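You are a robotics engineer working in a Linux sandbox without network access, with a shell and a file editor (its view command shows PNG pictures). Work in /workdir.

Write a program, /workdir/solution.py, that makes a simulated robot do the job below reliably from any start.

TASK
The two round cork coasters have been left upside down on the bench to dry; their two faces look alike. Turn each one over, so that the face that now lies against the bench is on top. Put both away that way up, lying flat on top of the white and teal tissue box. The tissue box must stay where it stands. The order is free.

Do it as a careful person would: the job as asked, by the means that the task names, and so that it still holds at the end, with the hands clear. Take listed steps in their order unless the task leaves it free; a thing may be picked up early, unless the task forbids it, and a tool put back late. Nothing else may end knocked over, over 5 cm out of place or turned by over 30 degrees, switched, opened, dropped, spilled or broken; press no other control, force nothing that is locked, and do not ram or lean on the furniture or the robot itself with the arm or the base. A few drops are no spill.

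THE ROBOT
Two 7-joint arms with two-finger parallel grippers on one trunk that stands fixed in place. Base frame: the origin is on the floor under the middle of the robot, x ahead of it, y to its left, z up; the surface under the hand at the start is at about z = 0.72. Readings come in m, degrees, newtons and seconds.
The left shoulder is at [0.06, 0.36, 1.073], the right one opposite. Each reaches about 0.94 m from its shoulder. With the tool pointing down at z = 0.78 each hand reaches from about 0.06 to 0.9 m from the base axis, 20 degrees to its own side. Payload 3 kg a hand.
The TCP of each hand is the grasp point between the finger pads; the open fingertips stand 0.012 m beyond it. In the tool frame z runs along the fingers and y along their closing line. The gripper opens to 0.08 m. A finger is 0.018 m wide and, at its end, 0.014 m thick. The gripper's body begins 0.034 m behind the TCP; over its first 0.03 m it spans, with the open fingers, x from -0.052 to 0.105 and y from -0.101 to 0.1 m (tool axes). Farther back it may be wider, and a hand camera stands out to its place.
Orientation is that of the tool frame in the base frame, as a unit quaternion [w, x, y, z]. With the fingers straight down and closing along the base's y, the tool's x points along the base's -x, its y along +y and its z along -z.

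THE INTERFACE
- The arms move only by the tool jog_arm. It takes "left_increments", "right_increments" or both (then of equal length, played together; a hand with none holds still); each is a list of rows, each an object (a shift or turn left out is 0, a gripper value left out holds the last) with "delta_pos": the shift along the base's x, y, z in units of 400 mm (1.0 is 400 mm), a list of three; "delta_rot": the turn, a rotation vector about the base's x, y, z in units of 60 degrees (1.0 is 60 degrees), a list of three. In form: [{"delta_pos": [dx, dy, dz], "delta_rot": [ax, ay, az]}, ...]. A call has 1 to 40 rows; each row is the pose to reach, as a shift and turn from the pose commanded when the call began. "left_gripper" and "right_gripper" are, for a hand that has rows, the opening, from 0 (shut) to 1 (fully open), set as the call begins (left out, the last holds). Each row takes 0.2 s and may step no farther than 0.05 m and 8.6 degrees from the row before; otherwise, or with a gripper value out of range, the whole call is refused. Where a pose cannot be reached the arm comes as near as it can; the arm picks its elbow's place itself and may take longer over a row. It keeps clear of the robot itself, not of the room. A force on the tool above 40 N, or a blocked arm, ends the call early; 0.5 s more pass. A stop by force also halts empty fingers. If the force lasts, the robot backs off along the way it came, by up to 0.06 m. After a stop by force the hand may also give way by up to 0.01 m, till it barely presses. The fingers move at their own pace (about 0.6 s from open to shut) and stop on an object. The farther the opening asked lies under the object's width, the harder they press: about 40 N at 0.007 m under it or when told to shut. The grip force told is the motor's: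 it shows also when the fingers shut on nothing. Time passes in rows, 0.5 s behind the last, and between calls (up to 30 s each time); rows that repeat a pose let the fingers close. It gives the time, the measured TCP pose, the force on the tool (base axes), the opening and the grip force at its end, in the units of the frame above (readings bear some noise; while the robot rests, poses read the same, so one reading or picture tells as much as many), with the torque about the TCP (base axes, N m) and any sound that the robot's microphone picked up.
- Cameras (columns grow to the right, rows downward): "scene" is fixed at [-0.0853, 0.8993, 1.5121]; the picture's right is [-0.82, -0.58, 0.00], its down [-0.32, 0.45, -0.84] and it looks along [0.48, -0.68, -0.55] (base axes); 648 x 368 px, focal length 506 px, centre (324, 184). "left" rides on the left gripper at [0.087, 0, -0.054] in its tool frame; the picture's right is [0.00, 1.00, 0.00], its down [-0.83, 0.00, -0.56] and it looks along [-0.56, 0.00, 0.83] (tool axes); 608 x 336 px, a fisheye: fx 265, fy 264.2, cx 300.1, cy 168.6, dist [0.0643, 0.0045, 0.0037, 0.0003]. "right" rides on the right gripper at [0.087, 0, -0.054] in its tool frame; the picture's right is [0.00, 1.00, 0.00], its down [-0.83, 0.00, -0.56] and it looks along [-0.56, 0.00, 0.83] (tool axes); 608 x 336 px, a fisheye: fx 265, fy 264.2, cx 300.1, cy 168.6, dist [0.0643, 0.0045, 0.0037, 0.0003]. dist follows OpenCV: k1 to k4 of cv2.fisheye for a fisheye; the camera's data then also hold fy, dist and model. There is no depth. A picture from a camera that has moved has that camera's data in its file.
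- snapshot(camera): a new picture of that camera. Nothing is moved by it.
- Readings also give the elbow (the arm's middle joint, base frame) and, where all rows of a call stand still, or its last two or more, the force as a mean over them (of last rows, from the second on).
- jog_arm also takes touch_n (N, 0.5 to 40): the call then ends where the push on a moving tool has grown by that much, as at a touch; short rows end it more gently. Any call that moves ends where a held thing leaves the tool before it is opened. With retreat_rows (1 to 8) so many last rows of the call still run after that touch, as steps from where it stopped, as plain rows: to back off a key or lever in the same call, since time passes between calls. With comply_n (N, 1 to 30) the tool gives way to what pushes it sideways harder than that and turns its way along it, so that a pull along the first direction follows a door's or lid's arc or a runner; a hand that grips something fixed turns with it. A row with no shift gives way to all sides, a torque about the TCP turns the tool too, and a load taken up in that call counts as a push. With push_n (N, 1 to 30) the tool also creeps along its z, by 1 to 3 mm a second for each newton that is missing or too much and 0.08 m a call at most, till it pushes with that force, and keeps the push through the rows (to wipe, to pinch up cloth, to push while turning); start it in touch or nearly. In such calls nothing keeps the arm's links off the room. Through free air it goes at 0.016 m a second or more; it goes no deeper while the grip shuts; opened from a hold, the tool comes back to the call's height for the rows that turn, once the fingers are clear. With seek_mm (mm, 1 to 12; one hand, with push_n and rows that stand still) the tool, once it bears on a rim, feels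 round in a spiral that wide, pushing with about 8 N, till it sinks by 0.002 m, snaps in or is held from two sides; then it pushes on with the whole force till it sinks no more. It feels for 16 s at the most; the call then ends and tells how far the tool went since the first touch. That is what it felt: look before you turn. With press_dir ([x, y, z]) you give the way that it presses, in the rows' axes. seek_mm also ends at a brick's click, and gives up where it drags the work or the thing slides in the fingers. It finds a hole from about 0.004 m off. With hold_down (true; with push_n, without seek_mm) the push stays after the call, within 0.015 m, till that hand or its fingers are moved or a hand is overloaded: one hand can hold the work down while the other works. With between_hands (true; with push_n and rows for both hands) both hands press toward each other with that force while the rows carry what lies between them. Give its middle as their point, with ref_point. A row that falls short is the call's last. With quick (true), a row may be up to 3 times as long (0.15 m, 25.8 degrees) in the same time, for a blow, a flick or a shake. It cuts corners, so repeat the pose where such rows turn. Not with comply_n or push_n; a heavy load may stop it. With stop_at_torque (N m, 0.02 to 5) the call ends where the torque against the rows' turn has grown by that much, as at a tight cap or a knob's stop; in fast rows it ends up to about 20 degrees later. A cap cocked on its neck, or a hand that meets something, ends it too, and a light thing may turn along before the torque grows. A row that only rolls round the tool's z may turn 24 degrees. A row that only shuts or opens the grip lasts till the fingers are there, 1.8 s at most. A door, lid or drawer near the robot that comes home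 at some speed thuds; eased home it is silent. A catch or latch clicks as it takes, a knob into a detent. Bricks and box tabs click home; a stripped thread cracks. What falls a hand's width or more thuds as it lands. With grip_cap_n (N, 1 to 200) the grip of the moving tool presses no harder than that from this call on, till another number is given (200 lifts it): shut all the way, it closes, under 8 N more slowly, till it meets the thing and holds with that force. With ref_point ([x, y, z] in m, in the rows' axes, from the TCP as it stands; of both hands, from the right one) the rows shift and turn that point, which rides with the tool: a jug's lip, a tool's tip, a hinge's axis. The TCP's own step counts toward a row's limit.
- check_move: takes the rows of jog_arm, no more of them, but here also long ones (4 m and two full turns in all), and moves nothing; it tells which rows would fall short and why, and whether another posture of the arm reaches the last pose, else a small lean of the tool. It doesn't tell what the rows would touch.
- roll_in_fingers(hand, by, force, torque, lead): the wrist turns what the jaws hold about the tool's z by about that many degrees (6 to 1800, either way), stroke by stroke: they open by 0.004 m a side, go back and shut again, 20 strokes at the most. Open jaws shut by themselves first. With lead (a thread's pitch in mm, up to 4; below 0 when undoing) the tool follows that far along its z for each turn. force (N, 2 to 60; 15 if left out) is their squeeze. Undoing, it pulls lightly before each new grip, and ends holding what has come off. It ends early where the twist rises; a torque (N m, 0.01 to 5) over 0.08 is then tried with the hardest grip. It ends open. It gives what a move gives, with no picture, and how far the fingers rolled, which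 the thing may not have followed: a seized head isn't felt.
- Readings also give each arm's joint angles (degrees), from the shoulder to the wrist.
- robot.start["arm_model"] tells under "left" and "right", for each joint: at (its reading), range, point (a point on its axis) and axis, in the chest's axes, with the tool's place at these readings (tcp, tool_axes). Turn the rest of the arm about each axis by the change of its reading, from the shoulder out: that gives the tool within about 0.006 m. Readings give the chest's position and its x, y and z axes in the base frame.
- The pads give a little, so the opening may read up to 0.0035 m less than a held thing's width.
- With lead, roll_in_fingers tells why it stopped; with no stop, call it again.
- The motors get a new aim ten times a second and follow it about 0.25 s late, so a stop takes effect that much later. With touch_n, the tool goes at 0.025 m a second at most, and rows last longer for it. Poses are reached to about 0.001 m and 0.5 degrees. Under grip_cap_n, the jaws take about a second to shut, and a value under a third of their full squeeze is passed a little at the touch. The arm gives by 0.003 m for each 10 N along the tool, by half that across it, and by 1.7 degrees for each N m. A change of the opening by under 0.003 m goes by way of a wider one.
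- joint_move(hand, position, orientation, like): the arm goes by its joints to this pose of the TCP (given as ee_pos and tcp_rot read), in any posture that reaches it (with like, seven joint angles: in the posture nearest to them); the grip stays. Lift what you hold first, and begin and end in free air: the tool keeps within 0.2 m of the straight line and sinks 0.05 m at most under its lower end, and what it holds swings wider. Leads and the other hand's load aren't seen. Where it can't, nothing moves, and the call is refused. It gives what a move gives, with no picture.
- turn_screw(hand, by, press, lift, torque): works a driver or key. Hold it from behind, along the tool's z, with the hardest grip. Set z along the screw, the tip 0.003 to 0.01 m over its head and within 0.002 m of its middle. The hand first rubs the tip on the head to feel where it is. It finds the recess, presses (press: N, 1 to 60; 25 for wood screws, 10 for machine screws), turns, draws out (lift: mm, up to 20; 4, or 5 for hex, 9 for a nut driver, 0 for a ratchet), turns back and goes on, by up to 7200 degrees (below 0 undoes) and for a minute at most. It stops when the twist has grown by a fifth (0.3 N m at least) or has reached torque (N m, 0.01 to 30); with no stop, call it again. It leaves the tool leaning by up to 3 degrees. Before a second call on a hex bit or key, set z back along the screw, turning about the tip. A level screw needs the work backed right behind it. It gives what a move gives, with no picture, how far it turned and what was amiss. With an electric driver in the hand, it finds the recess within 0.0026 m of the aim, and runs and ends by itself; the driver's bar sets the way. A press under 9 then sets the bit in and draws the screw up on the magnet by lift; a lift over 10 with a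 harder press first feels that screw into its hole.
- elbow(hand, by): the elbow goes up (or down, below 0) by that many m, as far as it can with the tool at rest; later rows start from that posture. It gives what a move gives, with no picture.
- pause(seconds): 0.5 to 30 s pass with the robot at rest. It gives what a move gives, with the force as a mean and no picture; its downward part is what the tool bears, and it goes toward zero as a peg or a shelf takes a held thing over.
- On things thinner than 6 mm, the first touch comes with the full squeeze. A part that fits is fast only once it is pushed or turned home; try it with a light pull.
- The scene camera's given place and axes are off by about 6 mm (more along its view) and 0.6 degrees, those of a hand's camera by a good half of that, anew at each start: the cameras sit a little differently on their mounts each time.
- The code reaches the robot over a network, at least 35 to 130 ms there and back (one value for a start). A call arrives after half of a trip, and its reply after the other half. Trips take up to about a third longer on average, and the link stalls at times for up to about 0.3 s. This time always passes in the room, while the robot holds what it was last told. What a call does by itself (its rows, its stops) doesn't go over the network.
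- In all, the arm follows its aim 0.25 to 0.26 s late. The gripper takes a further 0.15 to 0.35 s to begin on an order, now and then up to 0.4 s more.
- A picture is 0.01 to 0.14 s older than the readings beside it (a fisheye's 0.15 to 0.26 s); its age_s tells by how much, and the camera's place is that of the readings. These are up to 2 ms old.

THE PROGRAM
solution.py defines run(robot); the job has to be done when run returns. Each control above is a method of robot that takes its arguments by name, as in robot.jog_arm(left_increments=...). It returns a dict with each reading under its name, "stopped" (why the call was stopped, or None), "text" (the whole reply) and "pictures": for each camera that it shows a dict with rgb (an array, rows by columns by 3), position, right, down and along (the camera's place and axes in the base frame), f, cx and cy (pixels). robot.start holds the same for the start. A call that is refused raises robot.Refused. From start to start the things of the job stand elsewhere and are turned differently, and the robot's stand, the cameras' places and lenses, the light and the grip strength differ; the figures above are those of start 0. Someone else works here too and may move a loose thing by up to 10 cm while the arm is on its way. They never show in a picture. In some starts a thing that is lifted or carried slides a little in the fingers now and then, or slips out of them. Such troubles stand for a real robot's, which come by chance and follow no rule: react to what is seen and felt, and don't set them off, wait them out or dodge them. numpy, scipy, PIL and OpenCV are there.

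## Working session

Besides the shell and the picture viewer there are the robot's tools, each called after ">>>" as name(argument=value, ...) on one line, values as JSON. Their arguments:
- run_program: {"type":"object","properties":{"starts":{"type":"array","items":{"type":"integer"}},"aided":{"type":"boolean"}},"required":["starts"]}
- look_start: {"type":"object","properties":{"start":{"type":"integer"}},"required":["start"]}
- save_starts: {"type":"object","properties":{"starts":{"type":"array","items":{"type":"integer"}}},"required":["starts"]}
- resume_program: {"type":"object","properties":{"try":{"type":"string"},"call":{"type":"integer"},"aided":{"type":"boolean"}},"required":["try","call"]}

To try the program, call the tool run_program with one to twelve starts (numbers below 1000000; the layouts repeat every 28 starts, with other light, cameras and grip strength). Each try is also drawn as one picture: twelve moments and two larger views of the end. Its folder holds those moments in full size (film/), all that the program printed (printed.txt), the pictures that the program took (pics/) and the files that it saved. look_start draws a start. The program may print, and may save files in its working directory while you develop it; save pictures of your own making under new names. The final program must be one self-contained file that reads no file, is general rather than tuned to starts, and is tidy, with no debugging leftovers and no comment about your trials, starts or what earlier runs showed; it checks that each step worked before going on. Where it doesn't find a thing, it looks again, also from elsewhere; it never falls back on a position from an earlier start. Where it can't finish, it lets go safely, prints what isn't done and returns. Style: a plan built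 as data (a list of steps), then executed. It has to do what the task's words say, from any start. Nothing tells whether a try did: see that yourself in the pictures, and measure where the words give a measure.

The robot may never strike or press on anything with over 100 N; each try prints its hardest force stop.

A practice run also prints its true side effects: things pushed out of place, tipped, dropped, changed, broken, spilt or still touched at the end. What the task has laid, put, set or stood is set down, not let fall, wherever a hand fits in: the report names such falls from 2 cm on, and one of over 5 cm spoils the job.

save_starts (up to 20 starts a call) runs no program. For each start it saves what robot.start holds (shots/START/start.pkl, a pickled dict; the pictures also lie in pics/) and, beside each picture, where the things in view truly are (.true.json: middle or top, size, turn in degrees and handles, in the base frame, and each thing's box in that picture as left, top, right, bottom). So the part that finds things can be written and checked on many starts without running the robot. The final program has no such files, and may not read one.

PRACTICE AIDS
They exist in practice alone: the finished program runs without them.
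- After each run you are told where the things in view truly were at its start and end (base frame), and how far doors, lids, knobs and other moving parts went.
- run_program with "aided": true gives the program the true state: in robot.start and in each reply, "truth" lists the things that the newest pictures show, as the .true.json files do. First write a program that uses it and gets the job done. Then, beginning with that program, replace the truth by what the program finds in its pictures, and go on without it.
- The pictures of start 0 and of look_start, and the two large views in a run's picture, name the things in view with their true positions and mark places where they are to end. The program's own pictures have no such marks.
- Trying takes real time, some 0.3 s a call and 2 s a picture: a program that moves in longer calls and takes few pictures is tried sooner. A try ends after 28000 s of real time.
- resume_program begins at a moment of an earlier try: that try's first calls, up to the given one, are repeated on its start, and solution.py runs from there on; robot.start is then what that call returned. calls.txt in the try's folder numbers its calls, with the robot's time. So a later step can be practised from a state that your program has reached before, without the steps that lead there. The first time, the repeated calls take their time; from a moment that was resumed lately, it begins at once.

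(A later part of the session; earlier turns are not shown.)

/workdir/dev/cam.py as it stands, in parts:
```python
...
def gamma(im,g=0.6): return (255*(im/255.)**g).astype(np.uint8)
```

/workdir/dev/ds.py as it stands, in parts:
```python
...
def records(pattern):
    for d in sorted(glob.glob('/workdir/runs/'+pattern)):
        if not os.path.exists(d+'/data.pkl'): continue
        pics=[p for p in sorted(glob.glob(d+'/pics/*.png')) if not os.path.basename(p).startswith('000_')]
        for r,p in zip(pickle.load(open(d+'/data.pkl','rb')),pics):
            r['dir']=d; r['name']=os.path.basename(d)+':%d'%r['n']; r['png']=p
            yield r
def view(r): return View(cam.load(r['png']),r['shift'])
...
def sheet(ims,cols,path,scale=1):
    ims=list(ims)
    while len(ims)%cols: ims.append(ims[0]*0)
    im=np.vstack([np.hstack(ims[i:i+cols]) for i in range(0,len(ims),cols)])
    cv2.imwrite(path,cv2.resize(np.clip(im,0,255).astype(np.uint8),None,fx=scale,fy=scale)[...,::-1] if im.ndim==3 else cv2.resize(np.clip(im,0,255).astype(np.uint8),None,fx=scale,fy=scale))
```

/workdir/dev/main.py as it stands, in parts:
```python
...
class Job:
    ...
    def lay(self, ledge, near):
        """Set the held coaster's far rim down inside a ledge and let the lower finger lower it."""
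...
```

```bash
cd /workdir; cat dev/tail.py dev/mk.sh dev/log.sh; echo ------; cat dev/ds.py; echo -----; cat dev/t3.py; echo ----; cat dev/t4.py; ls runs
```

```text
# ================= development only =================
import pickle, time as _time
_log = open('log.txt', 'w'); _data = []; _joints = []; _state = {'truth': {}, 't': 0, 'n': 0}
np.set_printoptions(precision=4, suppress=True, linewidth=220)
def L(*a): print(f"[{_state['n']:3d} {_state['t']:6.1f}]", *a, file=_log, flush=True)
def _tr(): return [(t['centre'], t['tilt']) for t in _state.get('last', []) if t['name'] == 'coaster']
def _near(xy, name='coaster'):
    c = [t for t in _state.get('last', []) if t['name'] == name]
    if not c: return None
    t = min(c, key=lambda t: distance(t['centre'][:2], xy)); return t
def _err(xy, name='coaster'):
    t = _near(xy, name); return None if t is None else np.round((np.array(xy) - t['centre'][:2]) * 1000, 1)
class Proxy:
    def __init__(s, r): s.r = r; s.start = r.start; s.Refused = r.Refused
    def __getattr__(s, n):
        def f(**k):
            o = getattr(s.r, n)(**k); _state['n'] += 1; _state['t'] = o.get('time', _state['t'])
            if 'truth' in o: _state['last'] = o['truth']
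            if n == 'jog_arm': _joints.append((_state['n'], o['left_joint angles'], o['right_joint angles']))
            extra = [l for l in o['text'].split('\n') if not l.startswith(('left_', 'right_', 'time', 'chest', 'left joints', 'right joints', 'stops so'))]
            if n == 'jog_arm':
                h = 'left' if 'left_increments' in k else 'right'
                L('   jog', h, len(k[h + '_increments']), o[h + '_ee_pos'], 'w', o[h + '_grip_width'], 'F', o[h + '_wrist_force'], 'q', np.round(o[h + '_joint angles']).astype(int).tolist(), '!!' + str(extra) if extra else '')
            if n == 'joint_move': L('   jog', k['hand'], 'JM', o[k['hand'] + '_ee_pos'], np.round(o[k['hand'] + '_joint angles']).astype(int).tolist(), '!!' + str(extra) if extra else '')
            return o
        return f
def _wrap(name, show):
    old = globals()[name]
    def new(*a):
        t0 = _time.process_time(); r = old(*a); L('  ', name, show(a, r), f'cpu {_time.process_time() - t0:.1f}'); return r
    globals()[name] = new
def _s(d, name='coaster'): return None if d is None else f'{d.xy} sc {d.scale:.3f} sh {d.share:.2f} err {_err(d.xy, name)}'
_wrap('find_discs', lambda a, r: [_s(d) for d in r])
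_wrap('fit_box', lambda a, r: (_s(r, 'tissue box'), round(r.yaw, 1), (_near(r.xy, 'tissue box') or {}).get('yaw')))
_wrap('find_edge', lambda a, r: (r, [t['handles'][0][0] + 0.013 for t in _state.get('last', []) if 'handles' in t][:1]))
_wrap('same_print', lambda a, r: round(float(r), 2))
_wrap('likeness', lambda a, r: round(float(r), 2))
def _held(a, r):
    t = _near(a[1][:2]); true = None if t is None else attitude(a[1]).inv().apply(np.array(t['centre']) - a[1][:3])
    return r, 'true', true
_wrap('held_middle', _held)
_view = Arm.view
def _v(s):
    v = _view(s); import inspect
    _data.append(dict(n=_state['n'], hand=s.hand, why=[f.function for f in inspect.stack()[1:5]], shift=s.camera_shift.copy(), aim=s.aim.copy(), meas=s.measured(s.aim[3]), truth=_state.get('last'))); return v
Arm.view = _v
_confirm = Job.confirm
def _c(s, arm, c):
    old = fit_disc
    def spy(*a): r = old(*a); L('   confirm', _s(r), 'vs', c.xy); return r
    globals()['fit_disc'] = spy
    try: return _confirm(s, arm, c)
    finally: globals()['fit_disc'] = old
Job.confirm = _c
_push = Job.push
def _p(s, c, p): L('  PUSH', p.hand, p.opening, c.xy, '->', p.goal, p.start[3:]); return _push(s, c, p)
Job.push = _p
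_cal = Job.calibrate
def _k(s, arm, *a): _cal(s, arm, *a); L('  CAL', arm.hand, arm.camera_shift * 1000, 'bench', s.bench)
Job.calibrate = _k
def execute(plan):
    for step, *arguments in plan:
        L('STEP', step.__name__, arguments)
        try: step(*arguments)
        except Exception as e: L('SETBACK', repr(e), _tr()); raise
        L('  truth', _tr())
ROUNDS = 5
_run = run
def run(robot):
    try: _run(Proxy(robot))
    finally: pickle.dump(_joints, open('joints.pkl', 'wb')); pickle.dump(_data, open('data.pkl', 'wb')); print('time', _state['t'], 'calls', _state['n'])
#!/bin/bash
cat /workdir/dev/main.py /workdir/dev/tail.py > /workdir/solution.py
#!/bin/bash
# usage: log.sh dir [width]
cut -c1-${2:-200} /workdir/runs/$1/log.txt | grep -v '   jog.*\] $' | sed 's/np.float64//g; s/array//g; s/Coaster//g; s/np.False_/F/g; s/np.True_/T/g; s/ cpu 0\..//'
------
import pickle,glob,os,json,numpy as np,cv2,cam
from main import *
np.set_printoptions(precision=4,suppress=True,linewidth=200)
def records(pattern):
    for d in sorted(glob.glob('/workdir/runs/'+pattern)):
        if not os.path.exists(d+'/data.pkl'): continue
        pics=[p for p in sorted(glob.glob(d+'/pics/*.png')) if not os.path.basename(p).startswith('000_')]
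        for r,p in zip(pickle.load(open(d+'/data.pkl','rb')),pics):
            r['dir']=d; r['name']=os.path.basename(d)+':%d'%r['n']; r['png']=p
            yield r
def view(r): return View(cam.load(r['png']),r['shift'])
def true(r,name='coaster'): return [t for t in r['truth'] or [] if t['name']==name]
def sheet(ims,cols,path,scale=1):
    ims=list(ims)
    while len(ims)%cols: ims.append(ims[0]*0)
    im=np.vstack([np.hstack(ims[i:i+cols]) for i in range(0,len(ims),cols)])
    cv2.imwrite(path,cv2.resize(np.clip(im,0,255).astype(np.uint8),None,fx=scale,fy=scale)[...,::-1] if im.ndim==3 else cv2.resize(np.clip(im,0,255).astype(np.uint8),None,fx=scale,fy=scale))
-----
from ds import *; import sys
last=None
for r in records(sys.argv[1]):
    if 'look_at_box' in r['why']: last=r
    if 'lay' in r['why'] and r['truth']:
        v=view(r); m=r['meas']; t=min(true(r),key=lambda t:distance(t['centre'],m[:3]))
        tr=attitude(m).inv().apply(np.array(t['centre'])-m[:3]); h=held_middle(v,m)
        b=true(r,'tissue box')[0]; box=Box(np.array(b['centre'][:2]),b['yaw'],0.792)
        v0=View(cam.load(last['png']),r['shift'])
        out=[round(same_print(v0,v,box),2)]
        for d in ((0.005,0),(0,0.005),(0.01,0),(0,0.01),(0.02,0),(0,0.02),(0.05,0)):
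            w=view(r); w.place[:2]+=np.array(d)@frame(box.yaw); out.append(round(same_print(v0,w,box),2))
        print(r['name'],'true',tr*1000,'err',None if h is None else np.round((h-tr)*1000,1)[::2],np.array(out))
----
from main import *; import cam,kin,json
np.set_printoptions(precision=0,suppress=True,linewidth=200)
def track(K,q,poses):
    worst=99; low=9
    for a,b in zip(poses,poses[1:]):
        for p in np.linspace(a,b,10):
            q,e=K.ik(p[:3],attitude(p).as_matrix(),q,it=14,center=0.02)
            if e>0.003: return None
            worst=min(worst,np.min(np.minimum(q-K.rng[:,0],K.rng[:,1]-q)))
    return q,worst
K=kin.Kin(cam.start(0),'left')
for i in range(28):
    b=[t for t in json.load(open(f'../shots/{i}/pics/000_left.true.json'))['things'] if t['name']=='tissue box'][0]
    box=Box(np.array(b['centre'][:2]),b['yaw'],0.792); sh=np.array([0.06,0.36]); ay=heading_of(box.xy-sh); out=[]
    roll=side_pose((0.5,-0.1,0.83),0); q0,_=K.ik(roll[:3],attitude(roll).as_matrix(),[35,41,30,118,-116,75,58],center=0.01)
    for n in sorted((box.yaw+90*k)%360 for k in range(4)):
        if not 10<n<150: continue
        L=box.ledge(n); res=[]
        for s in box.slots():
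            tcp=L.spot(s,-0.006); p=side_pose((*tcp,0.825),n); r=track(K,q0,[roll,shifted(p,z=0.025),p,shifted(p,-0.045*unit(n))])
            wr=p[:3]-0.207*attitude(p).apply([0,0,1])
            res.append('X' if r is None else f'{r[1]:.0f}/{distance(wr[:2],sh):.2f}')
        out.append((round(n),round(n-ay),res))
    print(i,round(float(distance(box.xy,sh)),2),out)
003_start0
004_start0
005_start9
006_start9
007_start0
008_start0
008_start10
008_start23
008_start8
009_start0
010_start0
011_start0
011_start11
012_start21
012_start23
012_start6
012_start8
```

```bash
cd /workdir; sed -n 896,945p dev/main.py; cat dev/kin.py dev/cam.py; dev/log.sh 012_start8 220 | tail -60
```

```text
        lower = shifted(arm.aim, z=-0.006)
        arm.go(lower, shifted(lower, -0.045 * unit(heading_of(lower[4:]))), speed=0.04)

    # ---- after a setback

    def recover(self):
        """Put down what the left hand holds, or draw it away from a ledge."""
        left = self.arms["left"]
        if lean_of(left.aim) > SIDE_LEAN - 5:
            if left.holds_coaster():
                self.lay(self.edge, self.free_lane(Coaster(left.aim[:2], False)))
            elif left.read("grip_width") > 0.07:
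                self.back_out(left)

    def finish(self):
        self.recover()
        for hand in self.arms:
            self.park(hand)


def execute(plan):
    for step, *arguments in plan:
        step(*arguments)


def run(robot):
    job = Job(robot)
    undone = "the scene could not be surveyed"
    for _ in range(ROUNDS):
        try:
            job.recover()
            execute(job.survey_plan())
            plan = job.work_plan()
            if not plan:
                missing = 2 - len(job.coasters)
                undone = f"{missing} coaster(s) not found on the bench or the box" if missing else None
                break
            undone = "the coasters are not both seen lying turned over on the box"
            execute(plan)
        except (Setback, robot.Refused) as reason:
            print(f"Setback: {reason}.")
    try:
        job.finish()
    except (Setback, robot.Refused) as reason:
        print(f"The hands could not be parked: {reason}.")
    print(f"Not done: {undone}." if undone else "Both coasters lie turned over on the tissue box.")
import numpy as np
from scipy.spatial.transform import Rotation as Rot
def rod(a,t):
    K=np.array([[0,-a[2],a[1]],[a[2],0,-a[0]],[-a[1],a[0],0]]); return np.eye(3)+np.sin(t)*K+(1-np.cos(t))*K@K
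class Kin:
    def __init__(s,start,hand):
        m=start['arm_model'][hand]; c=np.array(start['chest position'])
        s.at=np.array(m['at']); s.rng=np.array(m['range']); s.pt=np.array(m['point'])+c
        s.ax=np.array(m['axis']); s.ax/=np.linalg.norm(s.ax,axis=1,keepdims=True)
        s.tcp=np.array(m['tcp'])+c; s.R=np.array(m['tool_axes']).T
    def fk(s,q):
        R=np.eye(3); t=np.zeros(3); P=[];A=[]
        for i in range(7):
            P.append(R@s.pt[i]+t); A.append(R@s.ax[i])
            r=rod(s.ax[i],np.radians(q[i]-s.at[i])); t=t+R@(s.pt[i]-r@s.pt[i]); R=R@r
        return R@s.tcp+t,R@s.R,np.array(P),np.array(A)
    def ik(s,p,R,q0,it=60,center=0.05):
        q=np.array(q0,float); mid=s.rng.mean(1); half=(s.rng[:,1]-s.rng[:,0])/2
        for k in range(it):
            pp,RR,P,A=s.fk(q)
            e=np.r_[p-pp,0.3*Rot.from_matrix(R@RR.T).as_rotvec()]
            J=np.vstack([np.cross(A,pp-P).T,0.3*A.T])
            Ji=J.T@np.linalg.inv(J@J.T+1e-4*np.eye(6))
            u=(q-mid)/half; g=-center*u**5*4 if k<it-10 else 0*u
            d=Ji@e+(np.eye(7)-Ji@J)@g; d*=min(1,0.3/max(abs(d).max(),1e-9))
            q=np.clip(q+np.degrees(d),s.rng[:,0],s.rng[:,1])
        return q,np.linalg.norm(e)
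def side(heading,pitch,cam):
    h=np.radians(heading);b=np.radians(pitch)
    z=np.array([np.cos(h)*np.cos(b),np.sin(h)*np.cos(b),-np.sin(b)]); x=cam*np.array([-np.sin(h),np.cos(h),0])
    return np.array([x,np.cross(z,x),z]).T
import numpy as np, cv2, pickle, json
def axes(p): return np.array([p['right'],p['down'],p['along']],float)
def project(p,P):
    P=np.asarray(P,float); q=(P-np.asarray(p['position']))@axes(p).T
    if 'dist' in p:
        r=np.hypot(q[...,0],q[...,1]); th=np.arctan2(r,q[...,2]); k=p['dist']; t2=th*th
        td=th*(1+t2*(k[0]+t2*(k[1]+t2*(k[2]+t2*k[3])))); s=td/np.maximum(r,1e-9)
        return np.stack([p['cx']+p['f']*q[...,0]*s,p['cy']+p['fy']*q[...,1]*s],-1)
    return np.stack([p['cx']+p['f']*q[...,0]/q[...,2],p['cy']+p['f']*q[...,1]/q[...,2]],-1)
def rays(p,uv):
    uv=np.asarray(uv,float)
    x=(uv[...,0]-p['cx'])/p['f']; y=(uv[...,1]-p['cy'])/p.get('fy',p['f'])
    if 'dist' in p:
        td=np.hypot(x,y); th=td.copy(); k=p['dist']
        for _ in range(12):
            t2=th*th; th=td/(1+t2*(k[0]+t2*(k[1]+t2*(k[2]+t2*k[3]))))
        s=np.sin(th)/np.maximum(td,1e-9); q=np.stack([x*s,y*s,np.cos(th)],-1)
    else:
        q=np.stack([x,y,np.ones_like(x)],-1); q/=np.linalg.norm(q,axis=-1,keepdims=True)
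    return q@axes(p)
def ortho(p,z,x0,x1,y0,y1,res):
    xs=np.arange(x1,x0,-res); ys=np.arange(y1,y0,-res)
    X,Y=np.meshgrid(xs,ys,indexing='ij'); P=np.stack([X,Y,np.full_like(X,z)],-1)
    uv=project(p,P).astype(np.float32)
    return cv2.remap(p['rgb'],uv[...,0],uv[...,1],cv2.INTER_LINEAR)
def grid(im,x1,y1,res,step=0.1):
    im=im.copy()
    for x in np.arange(-0.5,1.5,step):
        r=int(round((x1-x)/res)); cv2.line(im,(0,r),(im.shape[1],r),(255,255,0),1); cv2.putText(im,f'{x:.1f}',(2,r-2),0,0.4,(255,255,0))
    for y in np.arange(-1,1,step):
        c=int(round((y1-y)/res)); cv2.line(im,(c,0),(c,im.shape[0]),(255,255,0),1); cv2.putText(im,f'{y:.1f}',(c+2,12),0,0.4,(255,255,0))
    return im
def start(i): return pickle.load(open(f'/workdir/shots/{i}/start.pkl','rb'))
def load(path):
    p=json.load(open(path.replace('.png','.json'))); p['rgb']=cv2.imread(path)[:,:,::-1].copy(); return p
def gamma(im,g=0.6): return (255*(im/255.)**g).astype(np.uint8)
[112  274.4] STEP find_box []
[115  285.9]    fit_box ('[0.5729 0.2303] sc 1.000 sh 0.94 err [-0.1 -1.7]', (53.4), -127.0)
[115  285.9]   truth [([0.562, -0.052, 0.723], 180), ([0.606, 0.276, 0.795], 0)]
[115  285.9] STEP find_coasters []
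[115  285.9]    find_discs ['[0.6047 0.2741] sc 0.992 sh 0.87 err [-1.3 -1.9]']
[118  293.1]    find_discs ['[ 0.5609 -0.0511] sc 0.998 sh 1.00 err [-1.1  0.9]']
[118  293.1]   truth [([0.562, -0.052, 0.723], 180), ([0.606, 0.276, 0.795], 0)]
[118  293.1] STEP check_faces []
[121  298.5]    find_discs ['[0.6042 0.2747] sc 0.989 sh 0.88 err [-1.8 -1.3]']
[121  298.5]    likeness 0.16 cpu 1.0
[121  298.5]    likeness 0.16 cpu 1.0
[125  308.6]    find_discs ['[ 0.5611 -0.0513] sc 1.001 sh 1.00 err [-0.9  0.7]']
[125  308.6]    likeness 0.95 cpu 1.0
[125  308.6]    likeness 0.94 cpu 1.0
[125  308.6]   truth [([0.562, -0.052, 0.723], 180), ([0.606, 0.276, 0.795], 0)]
[125  308.6] STEP sight [(xy=([ 0.5611, -0.0513]), on_box=False, turned=F)]
[126  308.6]    find_discs ['[ 0.561  -0.0513] sc 1.001 sh 1.00 err [-1.   0.7]']
[126  308.6]   truth [([0.562, -0.052, 0.723], 180), ([0.606, 0.276, 0.795], 0)]
[126  308.6] STEP bring_near_ledge [(xy=([ 0.561 , -0.0513]), on_box=False, turned=F)]
[128  313.8]    find_edge (Ledge(point=([ 0.478 , -0.0506]), inward=(0.0), z=(0.7202999999999999), approach=(0.0)), [])
[128  313.8]   truth [([0.562, -0.052, 0.723], 180), ([0.606, 0.276, 0.795], 0)]
[128  313.8] STEP bring_over_ledge [(xy=([ 0.561 , -0.0513]), on_box=False, turned=F)]
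[128  313.8]   PUSH right 0.6 [ 0.561  -0.0513] -> [ 0.494  -0.0513] [0. 0. 0.]
[130  319.1]    confirm [ 0.5607 -0.0509] sc 1.005 sh 0.67 err [-1.3  1.1] vs [ 0.561  -0.0513]
[132  322.1]    confirm [ 0.5613 -0.0507] sc 1.014 sh 0.68 err [-0.7  1.3] vs [ 0.561  -0.0513]
[136  331.6]    find_discs ['[ 0.4919 -0.0514] sc 1.000 sh 1.00 err [-1.1  0.6]']
[136  331.6]   truth [([0.493, -0.052, 0.723], 180), ([0.606, 0.276, 0.795], 0)]
[136  331.6] STEP pinch [(xy=([ 0.4919, -0.0514]), on_box=False, turned=F)]
[142  353.7]    confirm [ 0.489  -0.0568] sc 0.949 sh 0.92 err [-4.  -4.8] vs [ 0.4919 -0.0514]
[144  357.1]    confirm [ 0.4899 -0.0575] sc 0.942 sh 0.86 err [-3.1 -5.5] vs [ 0.4919 -0.0514]
[145  359.6]   truth [([0.503, -0.052, 0.742], 160), ([0.606, 0.276, 0.795], 0)]
[145  359.6] STEP lift [(xy=([ 0.4919, -0.0514]), on_box=False, turned=F)]
[146  364.5]   truth [([0.584, -0.052, 0.817], 160), ([0.606, 0.276, 0.795], 0)]
[146  364.5] STEP turn_over [(xy=([ 0.4919, -0.0514]), on_box=False, turned=F)]
[148  371.6]   truth [([0.589, -0.083, 0.817], 20), ([0.606, 0.276, 0.795], 0)]
[148  371.6] STEP lay_on_box [(xy=([ 0.4919, -0.0514]), on_box=False, turned=True), ([0.5395, 0.1853])]
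[151  378.7]    same_print 0.72
[151  378.7]    held_middle (([-0.0696,  0.    ,  0.1086]), 'true', ([-0.0301, -0.0007,  0.044 ]))
[154  386.2]    jog left 2 [0.3994, 0.1145, 0.8498] w 0.0245 F [0.1, 0.4, -0.2] q [13, 35, 47, 133, -76, 100, 77] !!['heard: thud, thud']
[157  391.3]   truth [([0.816, 0.058, 0.003], 180), ([0.606, 0.276, 0.795], 0)]
[157  391.3] STEP sight [(xy=([0.5127, 0.1492]), on_box=True, turned=True)]
[159  397.4]    find_discs ['[0.6033 0.2753] sc 0.979 sh 0.62 err [-2.7 -0.7]']
[159  397.4] SETBACK Setback('a coaster is not where it should be') [([0.816, 0.058, 0.003], 180), ([0.606, 0.276, 0.795], 0)]
[159  397.4] STEP find_box []
[161  400.1]    fit_box ('[0.5726 0.2305] sc 1.000 sh 0.93 err [-0.4 -1.5]', (53.4), -127.0)
[161  400.1]   truth [([0.816, 0.058, 0.003], 180), ([0.606, 0.276, 0.795], 0)]
[161  400.1] STEP find_coasters []
[161  400.1]    find_discs ['[0.6042 0.2744] sc 0.991 sh 0.89 err [-1.8 -1.6]']
[164  407.5]    find_discs []
[166  410.0]    find_discs []
[168  413.6]    find_discs []
[171  418.6]    find_discs []
[173  421.6]    find_discs []
[175  425.1]    find_discs []
[175  425.1]   truth [([0.816, 0.058, 0.003], 180), ([0.606, 0.276, 0.795], 0)]
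[175  425.1] STEP check_faces []
[177  428.4]    find_discs ['[0.6041 0.2747] sc 0.990 sh 0.87 err [-1.9 -1.3]']
[177  428.4]    likeness 0.16 cpu 1.1
[177  428.4]    likeness 0.16 cpu 1.0
[177  428.4]   truth [([0.816, 0.058, 0.003], 180), ([0.606, 0.276, 0.795], 0)]
```

```bash
cd /workdir/dev; python t3.py '01[12]*'; python t4.py
```

```text
011_start0:63 true [-0.6856  0.0231 34.3799] err [-1.7 -0.7] [ 0.75  0.54  0.7   0.47  0.39  0.13  0.1  -0.16]
011_start0:116 true [ 1.3428 -0.3654 35.0223] err [ 23.6 -11.2] [ 0.7   0.5   0.63  0.46  0.35  0.25  0.11 -0.17]
011_start11:60 true [ 0.025  -0.0272 33.5168] err [-1.5 -0.3] [ 0.83  0.62  0.68  0.55  0.34  0.2   0.05 -0.08]
011_start11:140 true [ 1.3577  0.188  32.4125] err [ 8.4 -4.3] [ 0.81  0.61  0.69  0.55  0.37  0.18  0.05 -0.02]
012_start21:63 true [ 0.895   0.454  33.5457] err [-0.5 -0.1] [ 0.94  0.69  0.74  0.46  0.43  0.35  0.12 -0.06]
012_start21:124 true [ 1.3289  0.0793 33.1016] err None [ 0.74  0.5   0.6   0.28  0.28 -0.08  0.   -0.45]
012_start23:63 true [-29.1189  -0.166   34.949 ] err None [ 0.64  0.66  0.4   0.43  0.2   0.28  0.06 -0.01]
012_start23:116 true [ 0.3392 -0.1145 33.1331] err [ 2.9 -0. ] [0.62 0.61 0.38 0.41 0.17 0.29 0.01 0.09]
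012_start6:63 true [-0.1777  0.3666 32.8068] err [-2.6  1. ] [0.56 0.54 0.47 0.4  0.3  0.29 0.1  0.15]
012_start6:116 true [-0.2575 -0.4316 33.0507] err [-3.3  1.6] [0.58 0.57 0.5  0.41 0.32 0.3  0.12 0.17]
012_start8:63 true [-0.0323  0.3662 33.4354] err [ 0.8 -0.6] [0.61 0.5  0.61 0.49 0.38 0.49 0.03 0.03]
012_start8:151 true [-29.6816   0.0592  44.046 ] err [-37.9  63.6] [ 0.74  0.56  0.76  0.44  0.47  0.25  0.05 -0.24]
0 0.46 [(97, 106, ['45/0.63', '45/0.63'])]
1 0.52 [(14, 9, ['9/0.29', 'X']), (104, 99, ['44/0.65', '44/0.65'])]
2 0.55 [(36, 36, ['22/0.34', '22/0.34']), (126, 126, ['X', '31/0.69'])]
3 0.52 [(97, 101, ['43/0.66', '43/0.66'])]
4 0.46 [(57, 58, ['37/0.44', '19/0.33']), (147, 148, ['X', 'X'])]
5 0.41 [(27, 17, ['3/0.22', 'X']), (117, 107, ['45/0.59', '45/0.59'])]
6 0.52 [(21, 10, ['X', '12/0.29']), (111, 100, ['44/0.65', '44/0.65'])]
7 0.48 [(62, 70, ['44/0.48', '44/0.48'])]
8 0.53 [(53, 67, ['45/0.50', '45/0.50']), (143, 157, ['X', 'X'])]
9 0.51 [(55, 57, ['35/0.43', '35/0.43']), (145, 147, ['X', 'X'])]
10 0.55 [(54, 57, ['32/0.41', '45/0.52']), (144, 147, ['X', 'X'])]
11 0.49 [(83, 104, ['44/0.64', '44/0.64'])]
12 0.48 [(20, 31, ['21/0.34', '7/0.25']), (110, 121, ['30/0.70', '30/0.70'])]
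13 0.54 [(14, 26, ['13/0.29', '26/0.37']), (104, 116, ['X', 'X'])]
14 0.52 [(24, 38, ['20/0.33', '20/0.33']), (114, 128, ['X', '36/0.68'])]
15 0.53 [(77, 79, ['45/0.56', '45/0.56'])]
16 0.5 [(95, 91, ['44/0.52', '45/0.62'])]
17 0.49 [(12, 23, ['5/0.23', '5/0.23']), (102, 113, ['45/0.60', '39/0.67'])]
18 0.55 [(24, 40, ['26/0.37', '26/0.37']), (114, 130, ['X', '19/0.72'])]
19 0.49 [(39, 35, ['10/0.27', '25/0.36']), (129, 125, ['19/0.72', '19/0.72'])]
20 0.57 [(34, 38, ['24/0.36', '40/0.45']), (124, 128, ['X', 'X'])]
21 0.58 [(14, 34, ['26/0.37', '26/0.37']), (104, 124, ['14/0.73', 'X'])]
22 0.5 [(84, 99, ['45/0.55', '45/0.64'])]
23 0.38 [(74, 69, ['30/0.40', '30/0.40'])]
24 0.47 [(74, 77, ['45/0.51', '45/0.51'])]
25 0.46 [(21, 44, ['18/0.32', '18/0.32']), (111, 134, ['38/0.64', '30/0.70'])]
26 0.49 [(33, 40, ['19/0.32', '19/0.32']), (123, 130, ['39/0.66', '19/0.72'])]
27 0.52 [(91, 87, ['45/0.60', '45/0.60'])]
```

```bash
cd /workdir/dev; ls ../runs/011_start11; cat ../runs/011_start11/printed.txt; cat > t5.py <<'E'
from ds import *; import sys
ims=[]
for r in records(sys.argv[1]):
    if 'lay' in r['why']:
        v=view(r); im=cam.gamma(v.picture['rgb'][:,190:410],0.7).copy(); cv2.putText(im,r['name'][4:],(2,12),0,0.45,(255,0,0)); ims.append(im)
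sheet(ims,6,'../view/lay.png',1.3)
E
python t5.py '01[12]*'
```

```text
calls.txt
data.pkl
film
film.png
log.txt
pics
printed.txt
solution.py
Setback: the left arm was stopped (stopped in row 22 (left hand): the held thing left the tool; the commanded pose is now the measured one).
Both coasters lie turned over on the tissue box.
time 434.6 calls 163
```

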